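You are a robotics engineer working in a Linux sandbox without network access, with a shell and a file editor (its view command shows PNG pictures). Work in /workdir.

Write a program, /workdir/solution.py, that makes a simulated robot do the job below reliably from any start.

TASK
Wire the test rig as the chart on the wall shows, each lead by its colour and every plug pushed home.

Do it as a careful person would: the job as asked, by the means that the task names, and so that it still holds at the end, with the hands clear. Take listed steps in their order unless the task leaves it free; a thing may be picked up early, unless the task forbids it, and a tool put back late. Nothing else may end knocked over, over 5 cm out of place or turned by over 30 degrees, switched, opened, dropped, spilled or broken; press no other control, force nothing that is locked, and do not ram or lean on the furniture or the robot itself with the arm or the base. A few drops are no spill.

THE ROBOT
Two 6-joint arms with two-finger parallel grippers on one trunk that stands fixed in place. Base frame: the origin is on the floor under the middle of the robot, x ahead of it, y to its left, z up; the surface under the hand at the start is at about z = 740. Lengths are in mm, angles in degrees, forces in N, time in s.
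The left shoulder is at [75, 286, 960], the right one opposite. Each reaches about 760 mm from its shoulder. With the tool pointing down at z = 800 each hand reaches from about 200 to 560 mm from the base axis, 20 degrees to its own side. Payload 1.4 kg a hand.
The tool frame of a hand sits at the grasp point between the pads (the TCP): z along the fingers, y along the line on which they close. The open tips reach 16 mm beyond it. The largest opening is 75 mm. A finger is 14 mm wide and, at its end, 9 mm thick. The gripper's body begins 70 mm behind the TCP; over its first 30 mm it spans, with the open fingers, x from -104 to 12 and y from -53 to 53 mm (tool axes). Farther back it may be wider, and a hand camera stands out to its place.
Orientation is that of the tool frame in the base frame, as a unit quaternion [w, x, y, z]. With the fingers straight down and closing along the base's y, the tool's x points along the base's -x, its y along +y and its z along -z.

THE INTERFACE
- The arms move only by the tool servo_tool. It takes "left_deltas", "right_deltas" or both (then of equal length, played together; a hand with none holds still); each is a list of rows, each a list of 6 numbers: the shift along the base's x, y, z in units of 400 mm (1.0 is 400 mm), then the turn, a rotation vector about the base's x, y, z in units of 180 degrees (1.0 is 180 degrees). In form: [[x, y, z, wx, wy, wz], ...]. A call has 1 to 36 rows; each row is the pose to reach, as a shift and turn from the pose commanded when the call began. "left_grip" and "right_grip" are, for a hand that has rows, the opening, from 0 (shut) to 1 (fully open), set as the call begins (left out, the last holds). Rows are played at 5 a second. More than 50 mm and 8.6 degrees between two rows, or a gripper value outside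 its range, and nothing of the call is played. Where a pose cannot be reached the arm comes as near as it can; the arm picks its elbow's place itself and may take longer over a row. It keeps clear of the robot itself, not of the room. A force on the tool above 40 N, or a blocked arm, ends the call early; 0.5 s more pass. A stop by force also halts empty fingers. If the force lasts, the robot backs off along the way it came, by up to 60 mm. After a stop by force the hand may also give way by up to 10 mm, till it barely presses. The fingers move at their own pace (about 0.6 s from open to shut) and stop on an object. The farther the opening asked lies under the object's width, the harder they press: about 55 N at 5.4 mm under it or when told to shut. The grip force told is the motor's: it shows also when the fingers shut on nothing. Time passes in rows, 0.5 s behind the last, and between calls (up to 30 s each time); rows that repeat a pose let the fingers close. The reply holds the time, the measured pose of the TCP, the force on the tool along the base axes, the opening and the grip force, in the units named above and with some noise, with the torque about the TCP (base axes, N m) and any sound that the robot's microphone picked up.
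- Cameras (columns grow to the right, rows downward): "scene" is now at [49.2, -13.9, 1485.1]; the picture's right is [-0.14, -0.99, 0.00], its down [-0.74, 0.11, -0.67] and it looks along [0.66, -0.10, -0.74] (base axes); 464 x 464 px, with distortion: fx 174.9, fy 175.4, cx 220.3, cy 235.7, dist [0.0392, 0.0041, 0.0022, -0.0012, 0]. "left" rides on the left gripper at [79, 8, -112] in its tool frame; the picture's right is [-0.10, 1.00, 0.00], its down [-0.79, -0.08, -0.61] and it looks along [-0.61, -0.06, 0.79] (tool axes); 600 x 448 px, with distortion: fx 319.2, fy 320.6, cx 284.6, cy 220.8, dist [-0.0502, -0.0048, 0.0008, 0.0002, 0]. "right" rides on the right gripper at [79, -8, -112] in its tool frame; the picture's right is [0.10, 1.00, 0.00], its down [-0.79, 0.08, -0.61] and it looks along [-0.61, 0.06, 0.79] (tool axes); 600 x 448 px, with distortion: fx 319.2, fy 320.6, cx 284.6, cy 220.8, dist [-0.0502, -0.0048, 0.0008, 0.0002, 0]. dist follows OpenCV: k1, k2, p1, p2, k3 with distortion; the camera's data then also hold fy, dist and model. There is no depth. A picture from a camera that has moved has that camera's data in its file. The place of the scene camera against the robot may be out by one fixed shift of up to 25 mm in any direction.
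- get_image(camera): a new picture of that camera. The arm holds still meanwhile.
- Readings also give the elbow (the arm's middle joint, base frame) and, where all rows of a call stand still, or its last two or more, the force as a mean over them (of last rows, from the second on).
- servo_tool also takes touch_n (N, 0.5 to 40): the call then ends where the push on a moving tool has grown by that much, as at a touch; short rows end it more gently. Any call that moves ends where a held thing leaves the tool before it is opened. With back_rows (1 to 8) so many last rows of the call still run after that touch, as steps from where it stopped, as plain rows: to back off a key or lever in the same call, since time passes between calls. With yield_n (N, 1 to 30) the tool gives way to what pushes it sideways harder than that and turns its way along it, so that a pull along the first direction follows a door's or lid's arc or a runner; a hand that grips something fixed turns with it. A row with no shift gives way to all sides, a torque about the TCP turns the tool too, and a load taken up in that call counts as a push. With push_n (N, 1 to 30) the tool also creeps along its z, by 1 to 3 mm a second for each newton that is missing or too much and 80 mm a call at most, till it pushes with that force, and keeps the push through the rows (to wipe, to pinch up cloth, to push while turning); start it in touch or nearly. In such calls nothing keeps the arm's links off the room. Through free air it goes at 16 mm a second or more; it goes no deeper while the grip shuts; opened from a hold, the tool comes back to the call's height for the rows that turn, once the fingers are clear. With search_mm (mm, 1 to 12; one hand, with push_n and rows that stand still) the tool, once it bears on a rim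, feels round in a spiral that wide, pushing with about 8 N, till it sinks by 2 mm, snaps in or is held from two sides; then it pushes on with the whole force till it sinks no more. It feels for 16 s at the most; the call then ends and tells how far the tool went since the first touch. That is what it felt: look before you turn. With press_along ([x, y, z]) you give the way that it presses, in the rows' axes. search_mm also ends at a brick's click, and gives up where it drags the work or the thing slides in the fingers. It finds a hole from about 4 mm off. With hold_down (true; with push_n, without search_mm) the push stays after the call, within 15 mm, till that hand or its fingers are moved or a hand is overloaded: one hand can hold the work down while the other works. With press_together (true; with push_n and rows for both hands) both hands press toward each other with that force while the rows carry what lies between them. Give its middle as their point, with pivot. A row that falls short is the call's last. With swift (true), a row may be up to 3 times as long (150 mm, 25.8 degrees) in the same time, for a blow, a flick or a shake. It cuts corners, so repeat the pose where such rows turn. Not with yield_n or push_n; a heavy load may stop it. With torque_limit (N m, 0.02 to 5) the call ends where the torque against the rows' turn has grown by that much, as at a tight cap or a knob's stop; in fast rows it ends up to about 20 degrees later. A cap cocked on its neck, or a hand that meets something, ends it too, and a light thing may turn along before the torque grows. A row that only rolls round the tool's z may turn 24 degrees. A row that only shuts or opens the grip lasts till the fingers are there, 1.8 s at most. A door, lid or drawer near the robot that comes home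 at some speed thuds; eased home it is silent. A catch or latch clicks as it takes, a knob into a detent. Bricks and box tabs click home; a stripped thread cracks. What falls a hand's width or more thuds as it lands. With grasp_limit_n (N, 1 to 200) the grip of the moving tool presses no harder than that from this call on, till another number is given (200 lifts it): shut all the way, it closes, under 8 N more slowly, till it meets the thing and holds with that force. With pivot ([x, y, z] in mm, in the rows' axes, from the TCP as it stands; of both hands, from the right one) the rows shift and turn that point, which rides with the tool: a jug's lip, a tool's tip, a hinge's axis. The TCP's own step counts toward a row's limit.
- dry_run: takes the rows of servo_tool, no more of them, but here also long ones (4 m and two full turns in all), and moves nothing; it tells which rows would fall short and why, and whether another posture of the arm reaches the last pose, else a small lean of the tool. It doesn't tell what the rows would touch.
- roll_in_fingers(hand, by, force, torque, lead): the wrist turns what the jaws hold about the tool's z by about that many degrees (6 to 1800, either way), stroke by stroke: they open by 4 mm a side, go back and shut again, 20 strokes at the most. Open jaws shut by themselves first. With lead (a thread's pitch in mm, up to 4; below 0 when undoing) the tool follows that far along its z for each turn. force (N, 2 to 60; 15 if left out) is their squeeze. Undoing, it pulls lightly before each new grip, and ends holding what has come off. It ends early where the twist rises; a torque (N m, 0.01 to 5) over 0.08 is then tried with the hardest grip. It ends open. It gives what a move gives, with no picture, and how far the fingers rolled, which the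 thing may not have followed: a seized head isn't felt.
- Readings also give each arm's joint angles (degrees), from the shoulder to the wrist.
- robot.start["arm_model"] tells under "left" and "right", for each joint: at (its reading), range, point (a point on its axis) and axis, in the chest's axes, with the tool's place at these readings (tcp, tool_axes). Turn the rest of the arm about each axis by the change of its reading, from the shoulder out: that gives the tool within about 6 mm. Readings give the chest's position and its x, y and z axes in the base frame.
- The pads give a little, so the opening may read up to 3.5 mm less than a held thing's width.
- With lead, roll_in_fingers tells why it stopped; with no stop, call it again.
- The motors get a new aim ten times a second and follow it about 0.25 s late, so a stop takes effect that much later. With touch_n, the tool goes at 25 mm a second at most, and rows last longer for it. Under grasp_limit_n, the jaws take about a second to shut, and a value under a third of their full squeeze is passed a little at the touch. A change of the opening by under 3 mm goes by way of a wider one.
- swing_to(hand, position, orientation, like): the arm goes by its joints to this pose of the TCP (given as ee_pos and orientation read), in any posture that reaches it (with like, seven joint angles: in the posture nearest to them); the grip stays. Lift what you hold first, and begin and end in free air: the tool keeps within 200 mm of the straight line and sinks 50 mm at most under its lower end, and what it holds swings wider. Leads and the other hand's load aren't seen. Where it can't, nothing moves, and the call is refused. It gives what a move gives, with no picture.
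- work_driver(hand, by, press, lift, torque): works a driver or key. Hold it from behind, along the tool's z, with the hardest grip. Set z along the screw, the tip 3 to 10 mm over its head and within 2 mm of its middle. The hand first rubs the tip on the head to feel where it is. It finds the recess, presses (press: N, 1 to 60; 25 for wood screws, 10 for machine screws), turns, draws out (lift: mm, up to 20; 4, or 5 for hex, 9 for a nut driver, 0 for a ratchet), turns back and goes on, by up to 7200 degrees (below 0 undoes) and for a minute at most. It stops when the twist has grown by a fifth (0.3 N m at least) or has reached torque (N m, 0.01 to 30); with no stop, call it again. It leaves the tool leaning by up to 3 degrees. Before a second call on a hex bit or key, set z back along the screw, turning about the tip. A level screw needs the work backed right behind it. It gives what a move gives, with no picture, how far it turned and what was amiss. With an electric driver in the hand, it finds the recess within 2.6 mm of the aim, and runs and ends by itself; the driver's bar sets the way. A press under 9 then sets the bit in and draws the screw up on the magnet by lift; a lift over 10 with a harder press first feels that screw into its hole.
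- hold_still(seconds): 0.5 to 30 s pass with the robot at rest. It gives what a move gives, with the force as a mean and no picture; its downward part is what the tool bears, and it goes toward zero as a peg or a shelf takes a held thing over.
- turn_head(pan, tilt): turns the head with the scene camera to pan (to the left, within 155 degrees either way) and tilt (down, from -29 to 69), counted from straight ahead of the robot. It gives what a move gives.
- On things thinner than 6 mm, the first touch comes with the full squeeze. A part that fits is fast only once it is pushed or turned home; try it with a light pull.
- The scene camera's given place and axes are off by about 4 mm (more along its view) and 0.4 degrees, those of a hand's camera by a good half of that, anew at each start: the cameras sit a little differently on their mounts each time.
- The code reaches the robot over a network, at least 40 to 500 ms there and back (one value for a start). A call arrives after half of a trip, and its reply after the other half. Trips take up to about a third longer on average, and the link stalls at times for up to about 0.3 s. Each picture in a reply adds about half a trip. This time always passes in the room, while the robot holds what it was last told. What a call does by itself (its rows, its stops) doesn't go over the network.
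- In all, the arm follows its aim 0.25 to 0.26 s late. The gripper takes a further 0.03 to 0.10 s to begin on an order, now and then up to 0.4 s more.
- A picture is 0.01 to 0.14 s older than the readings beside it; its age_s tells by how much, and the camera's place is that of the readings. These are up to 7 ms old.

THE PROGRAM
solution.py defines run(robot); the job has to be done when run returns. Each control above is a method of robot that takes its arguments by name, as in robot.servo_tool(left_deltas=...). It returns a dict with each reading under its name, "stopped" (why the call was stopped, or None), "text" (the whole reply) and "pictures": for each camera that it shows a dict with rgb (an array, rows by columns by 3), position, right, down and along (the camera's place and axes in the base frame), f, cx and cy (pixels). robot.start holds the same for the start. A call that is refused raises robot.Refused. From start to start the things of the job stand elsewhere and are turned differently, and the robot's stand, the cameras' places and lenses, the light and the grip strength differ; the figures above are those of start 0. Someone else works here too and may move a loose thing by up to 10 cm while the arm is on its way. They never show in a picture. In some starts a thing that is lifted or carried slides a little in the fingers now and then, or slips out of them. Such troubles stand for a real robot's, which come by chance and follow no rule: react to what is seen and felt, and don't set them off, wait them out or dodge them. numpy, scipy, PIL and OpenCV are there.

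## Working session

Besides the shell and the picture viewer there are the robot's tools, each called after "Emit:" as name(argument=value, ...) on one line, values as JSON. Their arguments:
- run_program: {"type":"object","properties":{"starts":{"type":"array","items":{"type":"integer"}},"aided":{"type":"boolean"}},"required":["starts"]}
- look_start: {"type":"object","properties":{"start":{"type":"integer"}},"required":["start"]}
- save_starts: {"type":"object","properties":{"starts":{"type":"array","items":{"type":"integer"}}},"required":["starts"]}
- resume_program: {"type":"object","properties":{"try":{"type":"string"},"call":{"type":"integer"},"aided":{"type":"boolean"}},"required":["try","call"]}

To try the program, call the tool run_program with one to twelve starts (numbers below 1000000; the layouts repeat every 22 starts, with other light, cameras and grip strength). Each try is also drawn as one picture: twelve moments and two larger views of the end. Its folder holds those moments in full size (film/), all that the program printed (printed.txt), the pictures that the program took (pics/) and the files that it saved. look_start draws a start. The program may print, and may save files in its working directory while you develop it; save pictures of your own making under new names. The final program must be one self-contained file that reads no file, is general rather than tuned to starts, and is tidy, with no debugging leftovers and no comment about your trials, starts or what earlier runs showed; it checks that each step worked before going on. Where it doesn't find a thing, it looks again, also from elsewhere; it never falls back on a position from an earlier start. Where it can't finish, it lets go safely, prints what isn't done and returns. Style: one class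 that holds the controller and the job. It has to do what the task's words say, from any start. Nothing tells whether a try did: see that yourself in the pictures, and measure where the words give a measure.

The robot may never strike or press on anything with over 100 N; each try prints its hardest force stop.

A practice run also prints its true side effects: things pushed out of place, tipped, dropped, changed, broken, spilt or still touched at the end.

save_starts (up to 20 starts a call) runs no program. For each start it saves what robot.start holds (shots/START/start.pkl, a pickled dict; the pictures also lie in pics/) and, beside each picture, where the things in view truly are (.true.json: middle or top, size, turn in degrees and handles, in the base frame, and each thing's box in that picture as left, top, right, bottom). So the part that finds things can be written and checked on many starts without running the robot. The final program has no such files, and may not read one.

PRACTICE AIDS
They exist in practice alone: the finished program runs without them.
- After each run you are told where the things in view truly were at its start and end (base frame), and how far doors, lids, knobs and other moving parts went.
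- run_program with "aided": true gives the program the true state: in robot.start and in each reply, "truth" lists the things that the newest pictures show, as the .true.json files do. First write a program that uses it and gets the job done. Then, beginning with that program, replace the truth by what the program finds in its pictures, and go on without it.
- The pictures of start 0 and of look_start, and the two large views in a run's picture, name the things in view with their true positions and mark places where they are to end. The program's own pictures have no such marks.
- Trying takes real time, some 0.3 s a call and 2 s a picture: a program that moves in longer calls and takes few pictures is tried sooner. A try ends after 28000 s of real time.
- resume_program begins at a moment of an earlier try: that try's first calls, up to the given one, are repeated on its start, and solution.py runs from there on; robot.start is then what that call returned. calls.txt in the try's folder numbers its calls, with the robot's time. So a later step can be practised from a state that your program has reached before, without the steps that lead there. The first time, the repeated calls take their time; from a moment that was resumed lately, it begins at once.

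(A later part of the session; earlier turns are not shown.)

```bash
cd /workdir && sed -n 560,810p part1.py
```

```text
        flat = cv2.undistortPoints(np.asarray(pixels, float).reshape(-1, 1, 2), view.lens, view.dist)
        rays = np.c_[flat[:, 0], np.ones(len(flat))] @ view.camera[:3, :3].T
        reach = (level - view.camera[axis, 3]) / rays[:, axis]
        return view.camera[:3, 3] + rays * np.where(reach > 0, reach, 1e5)[:, None]

    @staticmethod
    def sample(image, pixels, how=cv2.INTER_LINEAR):
        return cv2.remap(image, pixels.astype(np.float32), None, how)

    @staticmethod
    def fill(mask, pixels, value=1):
        hull = cv2.convexHull(np.round(pixels * 8).astype(np.int32))
        cv2.fillConvexPoly(mask, hull, value, shift=3)

    def clear_of_gripper(self, view, arm):
        parts = [list(itertools.product((-100, 12), (-41, 41), (-100, -70)))]
        end = [(6, 0, 14.7), (6, 2.7, 14.7), (-6, 0, 14), (-6, 2.7, 14)]
        middle = [(6.7, 1.2, -14.8), (6.7, 7.6, -14.8), (-33, 1.4, -14.8), (-33, 7.6, -14.8)]
        root = [(8, 3, -70), (8, 23, -70), (8, 22, -51), (-90, 5, -50), (-90, 22, -50), (-90, 22, -70)]
        for sign in (1, -1):
            parts += [(np.array(part) + (0, arm.opening / 2, 0)) * (1, sign, 1)
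                      for part in (end + middle, middle + root)]
        free = np.ones_like(view.free)
        for part in parts:
            self.fill(free, self.project(view, carry(inverse(arm.mount), part)), 0)
        return cv2.erode(free, np.ones((3, 3), np.uint8))

    def find_edges(self, view, place, edges, reach):
        """Search the picture across each model edge.

        Gives for each sample the length in view that it stands for, and the
        pixel, normal and strength of what was found. If the view has twins, only
        edges count that are at the same pixels in all of them.
        """
        at = self.project(view, carry(place, edges[:, :3]))
        along = self.project(view, carry(place, edges[:, :3] + 0.1 * edges[:, 3:6])) - at
        length = 10 * np.linalg.norm(along, axis=1) + 1e-9
        along *= 10 / length[:, None]
        normal = along[:, ::-1] * (1, -1)
        bright = self.project(view, carry(place, edges[:, :3] + 0.1 * edges[:, 6:9])) - at
        sign = np.sign((bright * normal).sum(1))[:, None]
        steps = np.arange(-reach - 1.0, reach + 1.01, 0.5)
        grid = (at[:, None, None] + normal[:, None, None] * steps[:, None, None]
                + along[:, None, None] * np.array([-1.0, 0.0, 1.0])[:, None]).reshape(len(at), -1, 2)
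        profile = np.array([self.sample(soft, grid, cv2.INTER_CUBIC).reshape(len(at), -1, 3, 3).mean(2)
                            for soft in [view.soft] + view.twins])
        slope = profile[:, :, 2:] - profile[:, :, :-2]
        slope = np.where(sign == 0, np.sqrt((slope ** 2).mean(3)), slope.mean(3) * sign).min(0)
        free = self.sample(view.free, grid, cv2.INTER_NEAREST).reshape(len(at), -1, 3).all(2)
        slope *= free[:, 2:] & free[:, :-2]
        steps = steps[1:-1]
        best = 1 + np.argmax((slope * np.exp(-0.5 * (steps / reach) ** 2))[:, 1:-1], 1)
        before, peak, after = (slope[np.arange(len(at)), best + i] for i in (-1, 0, 1))
        shift = steps[best] + 0.25 * np.clip(
            (before - after) / np.minimum(before - 2 * peak + after, -1e-6), -2, 2)
        middle = free.shape[1] // 2
        visible = free[:, middle - 3:middle + 4].all(1)
        strength = np.minimum(peak / 0.12, 1.0) * (peak > 0.035) * (peak > np.maximum(before, after) - 0.01)
        return length * visible, at + normal * shift[:, None], normal, strength

    def fit(self, view, place, outline, pivot, doubt, reaches, noise=1.0, start=np.zeros(6)):
        """Fit a model's pose in the camera's frame to the edges in the picture.

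        outline(pose) gives the model's edges. The pose may shift and turn about
        the frame pivot, as far as the covariance doubt allows. The result tells
        the length (pixels) of the edges that match, and their share of all.
        """
        prior, inner = inverse(doubt), inverse(pivot) @ place
        change, known, matched, total = start, prior, 0.0, 0.0
        place = pivot @ pose(change[:3], change[3:]) @ inner
        for reach in reaches:
            edges = outline(place)
            found = (edges[:, :3], *self.find_edges(view, place, edges, reach))
            points, length, pixels, normal, strength = (part[found[1] > 0] for part in found)
            length = np.minimum(length, 5.0)
            for _ in range(4):
                seen = carry(place, points)
                miss = ((pixels - self.project(view, seen)) * normal).sum(1)
                pull = np.c_[normal, -(normal * seen[:, :2]).sum(1) / seen[:, 2]]
                pull = pull * view.lens[0, 0] / seen[:, 2:] @ pivot[:3, :3]
                lever = carry(inverse(pivot), seen) - change[:3]
                jacobian = np.c_[pull, np.radians(np.cross(lever, pull))]
                weight = strength * ramp(length, -1, 3) / (1 + (miss / (reach / 4)) ** 2) / noise ** 2
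                known = prior + jacobian.T @ (jacobian * weight[:, None])
                change = change + np.linalg.solve(known, jacobian.T @ (weight * miss) - prior @ change)
                place = pivot @ pose(change[:3], change[3:]) @ inner
            matched, total = length[(np.abs(miss) < 0.9) & (strength > 0)].sum(), length.sum()
        return SimpleNamespace(place=place, change=change, doubt=inverse(known),
                               matched=matched, share=matched / max(total, 1.0))

    def support(self, view, place, edges):
        """The length (pixels) of these edges that shows strongly. Edges that fall together count once."""
        length, pixels, _, strength = self.find_edges(view, place, edges, 2)
        at, length = self.project(view, carry(place, edges[:, :3])), np.minimum(length, 5.0)
        overlap = (np.linalg.norm(at[:, None] - at, axis=2) < 4) @ length / 8
        close = np.linalg.norm(pixels - at, axis=1) < 0.9
        return np.sum(length / np.maximum(overlap, 1) * strength * close)

    @staticmethod
    def ratios(rgb):
        """Each pixel's two colour ratios and its brightness, as logarithms."""
        red, green, blue = np.moveaxis(np.log(rgb + 6), -1, 0)
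        return np.stack([red - green, blue - green, (red + green + blue) / 3], -1)

    @staticmethod
    def hue(tint, colour):
        """How much these tints look like a strong colour, from 0 to 1."""
        wanted = np.array(TINTS[colour], np.float32)
        part = tint[..., :2] @ wanted / (wanted @ wanted)
        stray = np.linalg.norm(tint[..., :2] - part[..., None] * wanted, axis=-1) / np.linalg.norm(wanted)
        return ramp(part, 0.25, 0.5) * ramp(stray / np.maximum(part, 0.2), 0.5, 0.3)

    def tints(self, view):
        """The picture's colour ratios and brightness, counted from the mat's."""
        if view.tint is None:
            tint = self.ratios(view.rgb)
            grid = np.stack(np.meshgrid(np.arange(-330, -20, 4.0), np.arange(-470, 470, 4.0), MAT_Z), -1)
            pixels = self.pixels(view, grid[:, :, 0])
            mat = self.sample(tint, pixels)[self.sample(view.free, pixels, cv2.INTER_NEAREST) > 0]
            if len(mat) < 50:
                raise Trouble("the mat is not in view")
            view.tint = tint - np.median(mat, 0)
        return view.tint

    def likeness(self, view, colour):
        """How much each pixel looks like this colour, from 0 to 1."""
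        if colour not in view.colours:
            likeness = self.whiteness(view) if colour == "white" else self.hue(self.tints(view), colour)
            view.colours[colour] = (likeness * view.free).astype(np.float32)
        return view.colours[colour]

    def whiteness(self, view):
        """White is told from the mat right around it."""
        tint = cv2.GaussianBlur(self.tints(view), (0, 0), 0.8)
        mat = ((np.linalg.norm(tint[..., :2], axis=2) < 0.15) & (tint[..., :2].sum(2) < 0.14)) * view.free
        mat = mat.astype(np.float32)
        near = cv2.GaussianBlur(tint * mat[..., None], (0, 0), 14)
        tint = tint - near / (cv2.GaussianBlur(mat, (0, 0), 14)[..., None] + 1e-3)
        grey = ramp(np.linalg.norm(tint[..., :2] - np.float32(TINTS["white"]), axis=2), 0.3, 0.18)
        if view.camera[2, 3] < 130:       # in the hand's shadow, brightness tells nothing
            return grey * ramp(tint[..., :2].sum(2), 0.08, 0.18)
        return (grey * ramp(tint[..., :2].sum(2) + 0.3 * tint[..., 2], 0.12, 0.26)
                * ramp(tint[..., 2], -0.45, -0.15))

    def clutter(self, view, colour):
        """How much each pixel looks like a lead of another colour. Blurred rims don't count as white."""
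        if "not " + colour not in view.colours:
            others = sum(self.likeness(view, other) for other in TINTS if other not in (colour, "white"))
            if colour != "white":
                rim = cv2.dilate(self.likeness(view, colour), np.ones((5, 5), np.uint8))
                others = others + self.likeness(view, "white") * (1 - rim)
            view.colours["not " + colour] = np.minimum(others, 1)
        return view.colours["not " + colour]

    def surroundings(self, view, place, back, front, side):
        """The pixels of a patch of the mat around a plug."""
        grid = np.dstack(np.meshgrid(np.arange(back, front, 1.5), np.linspace(-side, side, 31), -2.0))
        return self.pixels(view, carry(place, grid))

    def crowding(self, view, colour, place, *patch):
        """How much of the mat around a plug is taken by other leads. What is hidden counts a little."""
        pixels = self.surroundings(view, place, *patch)
        hidden = 1 - self.sample(view.free, pixels)
        return np.mean(self.sample(self.clutter(view, colour), pixels) + 0.03 * hidden)

    def neighbour(self, view, colour, place, *patch):
        """The colour of the other lead that takes most of the mat around a plug."""
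        pixels = self.surroundings(view, place, *patch)
        clutter = self.sample(self.clutter(view, colour), pixels)
        return max((other for other in TINTS if other != colour),
                   key=lambda other: np.sum(self.sample(self.likeness(view, other), pixels) * clutter))

    # ------------------------------------------------------- finding the rig

    @staticmethod
    def hole_edges(socket):
        _, y, kind = socket
        w, h = np.array(KINDS[kind].hole) / 2
        if KINDS[kind].round:
            angles = np.radians(np.arange(0, 360, 30))
            return np.array([(0, y + w * c, w * s, 0, -s * w / 2, c * w / 2, 0, c, s)
                             for c, s in zip(np.cos(angles), np.sin(angles))])
        edges = []
        for sign in (1, -1):
            edges.append(edge((0, y - w + 1, sign * h), (0, y + w - 1, sign * h), 5, (0, 0, sign)))
            edges.append(edge((0, y + sign * w, 1 - h), (0, y + sign * w, h - 1), 4, (0, sign, 0)))
        return np.vstack(edges)

    def make_rig_edges(self):
        edges = [self.hole_edges(socket) for socket in PORTS + DEVICES]
        for y, (w, low, high) in [(0.0, HUB_FACE)] + [(y, DEVICE_FACE) for _, y, _ in DEVICES]:
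            count = int(w / 4)
            edges.append(edge((0, y - w + 4, high), (0, y + w - 4, high), count, (0, 0, 1)))
            edges.append(edge((0, y - w + 4, low), (0, y + w - 4, low), count, (0, 0, -1 if y else 1)))
            for sign in (1, -1):
                edges.append(edge((1, y + sign * w, low + 4), (1, y + sign * w, high - 4), 6))
        w, _, high = HUB_FACE
        edges.append(edge((RIG_DEPTH, 5 - w, high + 1), (RIG_DEPTH, w - 5, high + 1), 30, (-1, 0, 0)))
        return np.vstack(edges)

    def match_rig(self, view):
        """Match the colours of the boxes' tops. Gives the score and where the rig seems to be."""
        tint = self.tints(view)
        white = ramp(tint[..., 2], 0.1, 0.5) * ramp(np.linalg.norm(tint[..., :2] - 0.18, axis=2), 0.3, 0.15)
        dark = ramp(tint[..., 2], -0.15, -0.5)
        layers = np.dstack([white, self.likeness(view, "blue"), self.likeness(view, "red"), dark])
        x, y = np.meshgrid(np.arange(-240, 320, 3.0), np.arange(-750, 750, 3.0))
        grid, row = np.dstack([x, y, np.full_like(x, HUB_FACE[2])]), (x > -12) & (x < RIG_DEPTH)
        boxes = {name: row & (np.abs(y - at) < DEVICE_FACE[0]) for name, at, _ in DEVICES}
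        rest = boxes["BATTERY"] | boxes["JOYSTICK"] | boxes["CAMERA"] | boxes["SPEAKER"]
        parts = (row & (np.abs(y) < HUB_FACE[0]), boxes["SONAR"], boxes["SERVO"], rest)
        near = [cv2.dilate(part.astype(np.uint8), np.ones((11, 11), np.uint8)) for part in parts]
        template = np.dstack([2.0 * part - around for part, around in zip(parts, near)]) * (1, 2, 2, 0.4)
        rows, columns = np.nonzero(np.any(template, axis=2))
        corner = rows.min(), columns.min()
        template = template[corner[0]:rows.max() + 1, corner[1]:columns.max() + 1].astype(np.float32)
        best = (-np.inf, None)
        for yaw in np.arange(-15, 15.1, 1.5):
            turn = pose(turn=(0, 0, yaw))
            flat = self.sample(layers.astype(np.float32), self.pixels(view, carry(turn, grid)))
            _, score, _, at = cv2.minMaxLoc(cv2.matchTemplate(flat, template, cv2.TM_CCORR))
            if score > best[0]:
                best = (score, turn @ pose(grid[at[::-1]] - grid[corner]))
        return best[0] / template[template > 0].sum(), best[1]

    def find_rig_from_head(self):
        """Place the robot roughly in the rig's frame."""
        for pan, tilt in ((0, 55), (-10, 45), (12, 50)):
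            self.robot.turn_head(pan=pan, tilt=tilt)
            picture = self.robot.get_image(camera="scene")["pictures"]["scene"]
            score, rig = self.match_rig(self.make_view(picture, self.base() @ self.read_camera(picture)))
            if score > 0.3:
                self.state[:4] = difference(inverse(rig) @ self.base(), np.eye(4))[[0, 1, 2, 5]]
                return
        raise Trouble("the rig was not found")

    def spot_sockets(self, view):
        """The hub's sockets as a row of dark spots: their places in the rig and their pixels."""
        grey = view.soft.mean(2)
        dark = 1 - grey / cv2.morphologyEx(grey, cv2.MORPH_CLOSE, np.ones((21, 21), np.uint8))
        mask = ((dark > 0.25) * view.free).astype(np.uint8)
        _, labels, sizes, spots = cv2.connectedComponentsWithStats(mask)
        depth = np.bincount(labels.ravel(), dark.ravel()) / sizes[:, 4]
        solid = sizes[:, 4] / (sizes[:, 2] * sizes[:, 3])
        at = self.on_plane(view, spots, 0, 0.0)[:, 1:]
        keep = (solid > 0.5) & (sizes[:, 4] > 3) & (sizes[:, 4] < 400) & (np.abs(at) < (220, 90)).all(1)
        spots, at, worth = spots[keep], at[keep], (depth * solid)[keep]
        ys = np.array([y for _, y, _ in PORTS])
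        best = (0.0, [], [])
        for a, d in itertools.permutations(at, 2):
            if 96 < a[0] - d[0] < 144 and abs(a[1] - d[1]) < 30:
```

```bash
cd /workdir && sed -n 1,440p part2.py
```

```text
    def overlook(self, arm, point, yaw=0.0):
        """Look down on a point of the mat."""
        usual = np.clip((carry(inverse(self.base()), point)[0] - 330) / 10, -15, 15)
        leans = usual + np.array([0, 12, -12, 24])
        for yaw, lean, height in itertools.product((yaw, 0), leans, (290, 250, 340)):
            goal = tool_pose((0, 0, 0), yaw, lean)
            eye = carry(pose(point, (0, 0, yaw)), (-height * np.tan(np.radians(lean + 20)), 0, height))
            goal[:3, 3] = eye - goal[:3, :3] @ arm.mount[:3, 3]
            if self.has_room(arm, goal):
                self.travel(arm, goal, opening=AJAR)
                self.mat_view = self.look(arm)
                self.track_rig(arm, self.mat_view)
                return self.mat_view
        return None

    def survey_points(self, side):
        nearest = carry(self.base(), (215, 0, 0))[0]
        return [np.array([x, y * side, REST_Z]) for x, y in
                ((-100, 110), (-100, 330), (max(-255, nearest), 330), (max(-255, nearest), 110))]

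    @staticmethod
    def merge(plugs):
        """One entry for each plug that was seen more than once, best first."""
        result = []
        for plug in sorted(plugs, key=lambda plug: -plug.score):
            if all(np.linalg.norm(plug.place[:3, 3] - other.place[:3, 3]) > 30 for other in result):
                result.append(plug)
        return result

    def survey(self, arm):
        """Note the plugs that lie on this arm's side of the mat."""
        for point in self.survey_points(SIDE[arm.hand]):
            view = self.overlook(arm, point)
            for colour, (device, _) in self.leads.items() if view else ():
                found = self.loose.get(colour, []) + self.spot_plugs(view, colour, device[2])
                self.loose[colour] = self.merge(found)[:2]

    @staticmethod
    def supposed(point):
        """A plug that should lie about here, but has not been seen there."""
        return SimpleNamespace(place=pose((*point[:2], REST_Z)), score=0.0, hemmed=0.0, beside=None)

    def find_plug(self, colour, socket):
        """Look for the loose plug that is meant for this socket, first where it was seen last.

        One that cannot be seen from anywhere is supposed to be hidden near there.
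        """
        mate = self.mate(colour, socket)
        count = 1 if mate in self.plugged else 2
        points = self.survey_points(1) + self.survey_points(-1)
        known = self.loose.get(colour, [])[:count]
        last = self.meant_for(known, colour, socket)
        expected = np.r_[last.place[:2, 3] if last else (-150, socket[1]), REST_Z]
        if mate in self.plugged:
            anchor = np.array([-40, mate[1], REST_Z])
            expected = anchor + (expected - anchor) * min(1.0, LEAD_REACH / np.linalg.norm(expected - anchor))
        points.sort(key=lambda point: np.linalg.norm(point - expected))
        found, yaw = [], (0, 35, -35)[self.failures[socket] % 3]
        for point in [expected] + points:
            view = self.overlook(self.arm_near(point[1], socket[1]), point, yaw)
            found = self.merge(found + (self.spot_plugs(view, colour, socket[2]) if view else []))[:count]
            sure = [plug for plug in found if plug.score > 0.75]
            self.note("seen", colour, f1(point[:2], 0), [(f1(p.place[:2, 3], 0), round(heading(p.place)), f1([p.score, p.hemmed], 2)) for p in found])  # dev
            near = [plug for plug in sure if np.linalg.norm(plug.place[:3, 3] - expected) < 120]
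            if len(sure) == count:
                break
            if near and len(known) == count:
                found = near[:1] + [plug for plug in known if plug is not last]
                break
        if len(found) < count:
            unseen = [plug.place[:3, 3] for plug in known] + [expected]
            unseen.sort(key=lambda point: -sum(np.linalg.norm(point - plug.place[:3, 3]) for plug in found))
            found.append(self.supposed(unseen[0]))
        self.loose[colour] = found
        return self.meant_for(found, colour, socket)

    def mate(self, colour, socket):
        """The other socket of a lead."""
        device, port = self.leads[colour]
        return port if socket == device else device

    def meant_for(self, plugs, colour, socket):
        """Of a lead's plugs the one on the side of this socket, if there is any."""
        side = socket[1] - self.mate(colour, socket)[1]
        return max(plugs, key=lambda plug: plug.place[1, 3] * side, default=None)

    def arm_near(self, y, side):
        """The arm on this side, unless y lies well over on the other."""
        return self.arms["left" if (y if abs(y) > 180 else side) > 0 else "right"]

    # ------------------------------------------------------------- the chart

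    def read_chart(self, view):
        """The two sockets of each colour. Empty unless the whole chart reads clearly."""

        def wall(points):
            points = CHART + np.insert(points, 0, 0.0, axis=-1)
            return self.ratios(self.sample(view.rgb, self.pixels(view, points)))

        grid = np.dstack(np.meshgrid(np.arange(-300.0, 300), np.arange(-200.0, 200)))
        tint = wall(grid)
        red = self.hue(tint - np.median(tint[100:300, 100:500], (0, 1)), "red") > 0.5
        _, _, sizes, spots = cv2.connectedComponentsWithStats(red.astype(np.uint8))
        spots = spots[(sizes[:, 2:4].max(1) < 18) & (sizes[:, 4] > 8)] + grid[0, 0]
        if len(spots) < 4:
            return {}
        pins = spots[np.linalg.norm(CHART_PINS[:, None] - spots, axis=2).argmin(1)]
        if np.ptp(pins - CHART_PINS, axis=0).max() > 30:
            return {}
        warp = cv2.getPerspectiveTransform(np.float32(CHART_PINS), np.float32(pins))
        patch = np.dstack(np.meshgrid(np.arange(-11.0, 12), np.arange(-3.0, 4)))

        def line_colour(point):
            across = wall(cv2.perspectiveTransform(patch + point, warp)).mean(0)
            across = (across - across[[0, 1, -2, -1]].mean(0))[6:-6]
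            scores = {colour: self.hue(across, colour).sum() for colour in TINTS if colour != "white"}
            colour = max(scores, key=scores.get)
            if scores[colour] > 1:
                return colour
            return "white" if np.ptp(across[:, 2]) > 0.1 else None

        ports, devices = ([line_colour(point) for point in row] for row in (CHART_PORTS, CHART_DEVICES))
        self.note("chart", ports, devices)  # dev
        if any(ports.count(colour) != 1 or devices.count(colour) != 1 for colour in TINTS):
            return {}
        leads = {colour: (DEVICES[devices.index(colour)], PORTS[ports.index(colour)]) for colour in TINTS}
        return leads if all(device[2] == port[2] for device, port in leads.values()) else {}

    def study_chart(self, arm):
        for position, lean in (((-230, 0, 300), 62), ((-250, 60 * SIDE[arm.hand], 300), 55),
                               ((-200, 0, 340), 52), ((-270, 0, 260), 68)):
            if not self.leads and self.has_room(arm, tool_pose(position, 0, lean)):
                self.travel(arm, tool_pose(position, 0, lean), opening=0.0)
                self.leads = self.read_chart(self.look(arm))

    # -------------------------------------------------------------- planning

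    @staticmethod
    def hold(lean, yaw=0.0, along=-6.3):
        """A hand's pose in the frame of a lying plug, with its fingertips just above the mat."""
        hand = tool_pose((0, 0, 0), yaw, lean)
        tips = carry(hand, FINGER_CORNERS)
        hand[:3, 3] = -carry(hand, FINGERTIP) + (along, 0, 0)
        hand[2, 3] = -4.5 - tips[:, 2].min()
        return hand

    @staticmethod
    def twist(hold):
        """The angle between the pads and the plug in this hold."""
        return np.degrees(np.arcsin(abs(hold[0, 1])))

    def opening_for(self, hold, kind):
        return KINDS[kind].width + 13 + 0.6 * max(self.twist(hold) - 10, 0)

    def can_take(self, arm, place, hold, kind, margin=7.0, gap=8.0):
        return all(self.has_room(arm, pose((0, 0, height)) @ place @ hold, margin, gap,
                                 self.opening_for(hold, kind), 50.0) for height in (0, 50))

    def arms_for(self, socket):
        return sorted(self.arms.values(), key=lambda arm: -SIDE[arm.hand] * socket[1])

    def can_insert(self, arm, socket, lean):
        goals = [self.home(socket, gap) @ self.hold(lean) for gap in (0, 45)]
        return all(self.posture(arm, goal, 7.0) is not None for goal in goals)

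    def plan_insertion(self, place, socket):
        """An arm and a hold for taking a lying plug straight into its socket, if there is one.

        The fingers flare, so the hand has to lean back to get a plug home.
        """
        for arm in self.arms_for(socket):
            for lean, yaw in ((45, 0), (45, 10), (45, -10), (40, 0), (40, 10), (40, -10)):
                hold = self.hold(lean, yaw)
                if self.can_take(arm, place, hold, socket[2]) and self.can_insert(arm, socket, lean):
                    return arm, hold
        return None

    def holds_from_above(self, place, socket):
        """Arms and holds for taking a plug from above, most natural first.

        Near the stand or the rig the hand has to be twisted against the plug. With
        each hold comes the one that results when the shutting jaws turn the plug.
        """
        options = sorted(itertools.product((15, 0, -12, 30, 45), (0, 12, -12, 24, -24, 35, -35), (0, 180),
                                           range(1 + (socket in PORTS))),
                         key=lambda o: abs(o[0] - 12) / 15 + abs(o[1]) / 6 + o[2] / 30 + 4 * o[3])
        for lean, yaw, flip, other in options:
            arm, hold = self.arms_for(socket)[other], self.hold(lean, yaw + flip, -2.0)
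            over_lead = flip and lean < 10 and abs(yaw) > 12
            if not over_lead and self.can_take(arm, place, hold, socket[2], gap=6.0):
                yield arm, hold, self.hold(lean, flip, -2.0)

    def resting_places(self, colour, socket, yaws=(40, 20, 60, 0)):
        """Poses in front of a socket in which a plug may be laid down, best first."""
        mate = self.mate(colour, socket)
        side = np.sign(socket[1] - mate[1])
        options = []
        for x, shift, yaw in itertools.product((-90, -120, -150, -185, -220), (-90, -60, -30, 0, 30), yaws):
            place = pose((x, socket[1] + side * shift, REST_Z), (0, 0, side * yaw))
            slack = LEAD_REACH - np.linalg.norm(place[:2, 3] - (-40, mate[1]))
            if mate not in self.plugged or slack > 30:
                cost = abs(x + 115) / 100 + abs(shift + 10) / 100 + abs(yaw - 40) / 50
                options.append((cost + 40 * self.crowding(self.mat_view, colour, place, -40, 32, 28), place))
        return [place for _, place in sorted(options, key=lambda option: option[0])]

    def plan_turn(self, start, colour, socket):
        """How to bring a plug to where it can be taken for plugging in: arm, hold, new place and next hold.

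        There is no next hold if the hand has to let go of the plug there. None if the plug is out of reach.
        """
        holds = list(itertools.islice(self.holds_from_above(start, socket), 10))
        holds = holds[self.failures[socket] % 4:] or holds
        if not holds:
            return None
        self.overlook(self.arms_for(socket)[0], np.array([-150, socket[1], REST_Z]))
        final, places = self.hold(45), self.resting_places(colour, socket)
        for place, (arm, hold, aligned) in itertools.product(places[:50], holds[:4]):
            if aligned[1, 1] > 0 and self.can_insert(arm, socket, 45) and all(
                    self.can_take(arm, place, either, socket[2], 10.0, 14.0) for either in (final, aligned)):
                return arm, hold, place, final
        places = self.resting_places(colour, socket, (40, 70, 100, 130, 0, -40, -90))
        for place, (arm, hold, aligned) in itertools.product(places, holds[:6]):
            if self.can_take(arm, place, aligned, socket[2], 9.0) and any(
                    self.can_take(self.arms_for(socket)[0], place, self.hold(lean), socket[2], 12.0, 25.0)
                    for lean in (15, 0)):
                return arm, hold, place, None
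        return None

    def lead_grips(self, view, colour, socket, end):
        """Poses on a lead near this end, along it and with bare mat for the fingers, best first."""
        own, others = self.likeness(view, colour), self.clutter(view, colour)
        steps = np.arange(-240.0, 240, 4)
        grid = np.dstack(np.meshgrid(end[0] + steps, end[1] + steps, LEAD_Z))
        points = grid[self.sample(own, self.pixels(view, grid)) > 0.7]
        mate = self.mate(colour, socket)
        hanging = (mate in self.plugged) & (np.linalg.norm(points[:, :2] - (-40, mate[1]), axis=1) < 110)
        on_mat = (points[:, 0] < -30) & (np.abs(points[:, 1]) < 500)
        points = points[(np.linalg.norm(points - end, axis=1) > 45) & ~hanging & on_mat][:600]
        if len(points) == 0:
            return []
        spans = np.linalg.norm(points - end, axis=1)
        tried = sum(ramp(np.linalg.norm(points - poor, axis=1), 35, 5) for poor in self.poor_grips)
        patch = np.dstack(np.meshgrid(np.arange(-10.0, 23, 2), np.arange(-20.0, 21, 2), 0.0))
        between, options = np.abs(patch[..., 1]) < LEAD_OPENING / 2 - 3, []
        for yaw in range(-120, 121, 10):
            pixels = self.pixels(view, points[:, None] + carry(pose(turn=(0, 0, yaw)), patch).reshape(-1, 3))
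            lead, rest, free = (self.sample(layer, pixels).reshape(-1, *between.shape)
                                for layer in (own, others, view.free))
            through = (lead * between).max(1)[:, :11].mean(1)
            blocked = (rest + lead * ~between + 0.05 * (1 - free)).mean((1, 2))
            costs = spans / 100 + 60 * blocked + 3 * (1 - through) + abs(yaw) / 200 + 2 * tried
            usable = np.nonzero((through > 0.6) & (blocked < 0.04))[0]
            options += [(costs[i], pose(points[i], (0, 0, yaw))) for i in usable]
        return [place for _, place in sorted(options, key=lambda option: option[0])]

    def plan_tug(self, view, colour, socket, end):
        """An arm, a grip on a lead and a hold for it, and the shifts that draw this end into the open."""
        mate = self.mate(colour, socket)
        for place in self.lead_grips(view, colour, socket, end)[:250]:
            span = np.linalg.norm(place[:2, 3] - end[:2])
            away = (place[:3, 3] - end) * (1, 1, 0) / span
            goals = [np.array([x, end[1] + 70 * away[1], REST_Z]) for x in (-90, -120, -150, -180, -210)
                     if self.base()[0, 3] + STAND[0] + 85 < x and np.hypot(x - end[0], 70 * away[1]) > 50]
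            if mate in self.plugged:      # the rest of the lead has to stay slack
                rest = place[:2, 3] - (-40, mate[1])
                most = (LEAD_REACH - span + np.linalg.norm(rest)) / 2
                goals = [goal for goal in goals if np.linalg.norm(rest + (goal - end)[:2]) < most]
            goals.sort(key=lambda goal: abs(goal[0] + 130) / 300 + 40 * self.crowding(
                view, colour, pose(goal, (0, 0, heading(place))), -40, 40, 30))
            for arm, lean in itertools.product(self.arms_for((None, place[1, 3])), (10, -12, 30)):
                hold = pose((0, 0, 0.5)) @ self.hold(lean, 0, 0)
                if not all(self.has_room(arm, pose((0, 0, z)) @ place @ hold, 7.0, 4.0, LEAD_OPENING, 50.0)
                           for z in (0, 30)):
                    continue
                for goal in goals:
                    shift = (goal - end) * (1, 1, 0)
                    shifts = [25 * away + (0, 0, 12), shift - 40 * away + (0, 0, 35), shift + (0, 0, 4)]
                    room = [self.has_room(arm, pose(step) @ place @ hold, 5.0, 2.0, 10.0) for step in shifts]
                    if all(room[1:]):
                        return arm, place, hold, list(itertools.compress(shifts, room))
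        return None

    # -------------------------------------------------------------- handling

    @staticmethod
    def between_jaws(place):
        """The nearest pose (tool's frame) that shut jaws allow a plug."""
        flipped = place[1, 1] < 0
        pitch = np.degrees(np.arctan2(-place[2, 0], place[0, 0]))
        return pose(place[:3, 3] * (1, 0, 1), (0, pitch, 0)) @ pose(turn=(180 * flipped, 0, 0))

    def reach_for(self, arm, place, hold, height):
        """The hand's pose this high above a plug, turned a little if it has to be."""
        for yaw in (0, 4, -4, 8, -8):
            goal = pose((0, 0, height)) @ place @ pose(turn=(0, 0, yaw)) @ hold
            if self.posture(arm, goal) is not None:
                return goal
        raise Trouble("the plug is out of reach")

    def locate(self, view, plug, colour, kind):
        """Find a lying plug again in a hand's picture from near by. None if it is not made out."""
        point, yaws = np.r_[plug.place[:2, 3], REST_Z], heading(plug.place) + np.arange(-24, 25, 6)
        found = self.lying_plug(view, self.likeness(view, colour), kind, point, yaws, 7.0)
        self.note("  hover", found and (f1(found.place[:3, 3]), round(heading(found.place)), f1([found.score, found.share], 2)))  # dev
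        return found

    def close_in(self, arm, hold, plug, colour, kind):
        """Look how the fingertips miss their place around a plug. Gives the plug as now seen, and that miss.

        A lead may hang in the way of the camera; then the plug is taken to have stayed put.
        """
        found = self.follow_plug(self.look(arm), colour, kind, plug)
        plug = found or plug
        miss = carry(inverse(plug.place) @ self.tool(arm), FINGERTIP) - carry(hold, FINGERTIP)
        self.note("  at", f1(plug.place[:3, 3]), round(heading(plug.place)), found and round(found.share, 2), "miss", f1(miss))  # dev
        return plug, miss

    def pick_up(self, arm, hold, plug, colour, kind):
        """Close in on a lying plug under the eye of the hand's camera, and grip it."""
        others = [other for other in self.loose[colour] if other is not plug]
        self.travel(arm, self.reach_for(arm, plug.place, hold, 50), opening=self.opening_for(hold, kind))
        view = self.look(arm)
        self.track_rig(arm, view)
        found = self.locate(view, plug, colour, kind)
        if found is None and self.cover(view, colour, kind, plug.place) < 0.3:
            raise Trouble("the %s plug is not where it was seen" % colour)
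        plug, bias = found or plug, np.zeros(3)
        for height, tolerance in ((14, 0), (0, 1.0), (12, 0), (0, 1.15), (12, 0), (0, 1.5)):
            self.go(arm, self.reach_for(arm, plug.place, pose(bias) @ hold, height), speed=60.0)
            plug, miss = self.close_in(arm, hold, plug, colour, kind)
            if self.around(miss, kind, tolerance):
                break
            if height == 0 and miss[2] > 10:
                raise Trouble("something keeps the fingers from the %s plug" % colour)
            if height == 0:
                bias -= 0.7 * np.clip(miss, -6, 6)
        else:
            raise Trouble("the fingers did not get around the %s plug" % colour)
        self.ease_up(arm)
        self.shut_on(arm, plug.place, colour, kind, crooked=self.twist(hold) > 15)
        self.loose[colour] = others
        clear = plug.place @ pose((-30, 0, 4)) @ inverse(plug.place) @ self.tool(arm)
        if self.has_room(arm, clear, gap=8.0):      # out from under any lead that lies on the tip
            self.go(arm, clear, speed=80.0)

    @staticmethod
    def around(miss, kind, tolerance):
        """Whether fingertips with this miss will grip a plug. A round one escapes if they are too high."""
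        escapes = KINDS[kind].round and miss[2] > 3.5
        return np.all(np.abs(miss) < tolerance * np.array([3.0, 4.5, 3.5])) and not escapes

    def shut_on(self, arm, place, colour, kind, crooked=False):
        """Shut the fingers on a plug with this pose. A crooked grip may hold it by its corners."""
        self.grip(arm, 0.0, 6)
        self.note("  width", arm.opening, self.reply[arm.hand + "_finger_force"])  # dev
        if not 2 * HALF_HEIGHT - 4.0 < arm.opening < (34.0 if crooked else KINDS[kind].width + 0.5):
            raise Trouble("the fingers did not shut on the %s plug alone" % colour)
        arm.held = SimpleNamespace(colour=colour, kind=kind, on_edge=arm.opening < KINDS[kind].width - 4.0,
                                   place=self.between_jaws(inverse(self.tool(arm)) @ place))

    def let_go(self, arm):
        arm.held = None
        self.grip(arm, min(max(arm.opening, 11.0) + 12.5, FULL_OPENING), 4)

    @staticmethod
    def has_plug(arm):
        return arm.opening > KINDS[arm.held.kind].width - 6

    def check_grip(self, arm):
        if not self.has_plug(arm):
            raise Trouble("the %s plug slipped out" % arm.held.colour)

    def measure_held(self, arm, view, other):
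        """Find how the plug sits between the fingers; it may have slid.

        Its edges are those that stay put in two views with different backgrounds.
        """
        held, view.twins, fits = arm.held, [other.soft], []
        doubt = np.diag(np.array([1.0, 0.02, 1.5, 0.02, 3.0, 0.02]) ** 2)
        for z, pitch in itertools.product((0, -2.5, 2.5, -5, 5), (0, -7, 7, -14, 14, -21, 21)):
            place = inverse(arm.mount) @ held.place @ pose((0, 0, z), (0, pitch, 0))
            fit = self.fit(view, place, lambda p: self.plug_edges(view, held.kind, p), place,
                           doubt, (4, 3, 2), 0.7)
            slide = difference(inverse(held.place) @ arm.mount @ fit.place, np.eye(4))
            fit.score = (self.support(view, fit.place, self.plug_edges(view, held.kind, fit.place))
                         * (1 - 0.035 * np.linalg.norm(slide / np.repeat([1, 3], 3))))
            fit.slide = slide  # dev
            fits.append(fit)
        best = max(fits, key=lambda fit: fit.score)
        self.note("  held", round(best.share, 2), round(best.score), f1(best.slide[[0, 2, 4]]))  # dev
        if best.share > 0.35:
            held.place = arm.mount @ best.place
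        return best.share > 0.35

    def set_down(self, arm, goal):
        self.travel(arm, pose((0, 0, 20)) @ goal)
        self.go(arm, pose((0, 0, 1)) @ goal, speed=50.0)

    def lay_down(self, arm, place):
        """Put the held plug on the mat with this pose, and take the hand up."""
        colour = arm.held.colour
        self.set_down(arm, place @ inverse(arm.held.place))
        self.let_go(arm)
        self.loose[colour] = [self.supposed(place[:3, 3])] + self.loose[colour]
        self.back_off(arm, (0, 0, 35))

    def tip_over(self, arm, place, socket, side):
        """Tilt a plug that was taken on its edge and let it slide out flat, where the hand has room for that.

        A twisted lead stands it up again unless it is tipped to the right side.
        """
        colour, hand = arm.held.colour, inverse(arm.held.place)
        spots = self.resting_places(colour, socket, (40, 20, 0, -20, 60))
        for sign, spot in itertools.product((side, -side), spots):
            tilted = spot @ pose(turn=(58 * sign, 0, 0)) @ hand
            tilted[2, 3] += MAT_Z + 3 - self.hand_at(tilted, 16.0)[2].min()
            if all(self.has_room(arm, pose((0, 0, z)) @ tilted, 6.0, 20.0) for z in (0, 20)):
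                self.note("  tip over", f1(spot[:2, 3], 0), round(heading(spot)), sign)  # dev
                self.set_down(arm, tilted)
                arm.held, self.loose[colour] = None, [self.supposed(spot[:3, 3])] + self.loose[colour]
                self.grip(arm, 16.0, 4)
                self.back_off(arm, spot[:3, :3] @ (0, -24 * sign, 6), 40.0)
                return
        self.lay_down(arm, place)

    def regrip(self, arm, place, hold):
        """Set the held plug down and lean the hand into a new hold.

        The loosened fingers keep the plug nearly straight. One that its lead has
        turned is squeezed ahead when they shut, so it is gripped farther ahead.
        """
        colour, kind, others = arm.held.colour, arm.held.kind, self.loose[arm.held.colour]
        self.set_down(arm, place @ inverse(arm.held.place))
        self.check_grip(arm)
        point, yaw = (self.tool(arm) @ arm.held.place)[:3, 3], heading(place)
        plug = SimpleNamespace(place=pose((*point[:2], REST_Z), (0, 0, yaw)), doubt=4 * np.eye(6))
        arm.held, self.loose[colour] = None, [self.supposed(point)] + others
        self.grip(arm, KINDS[kind].width + 6, 4)
        plug = self.locate(self.look(arm), plug, colour, kind) or plug
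```

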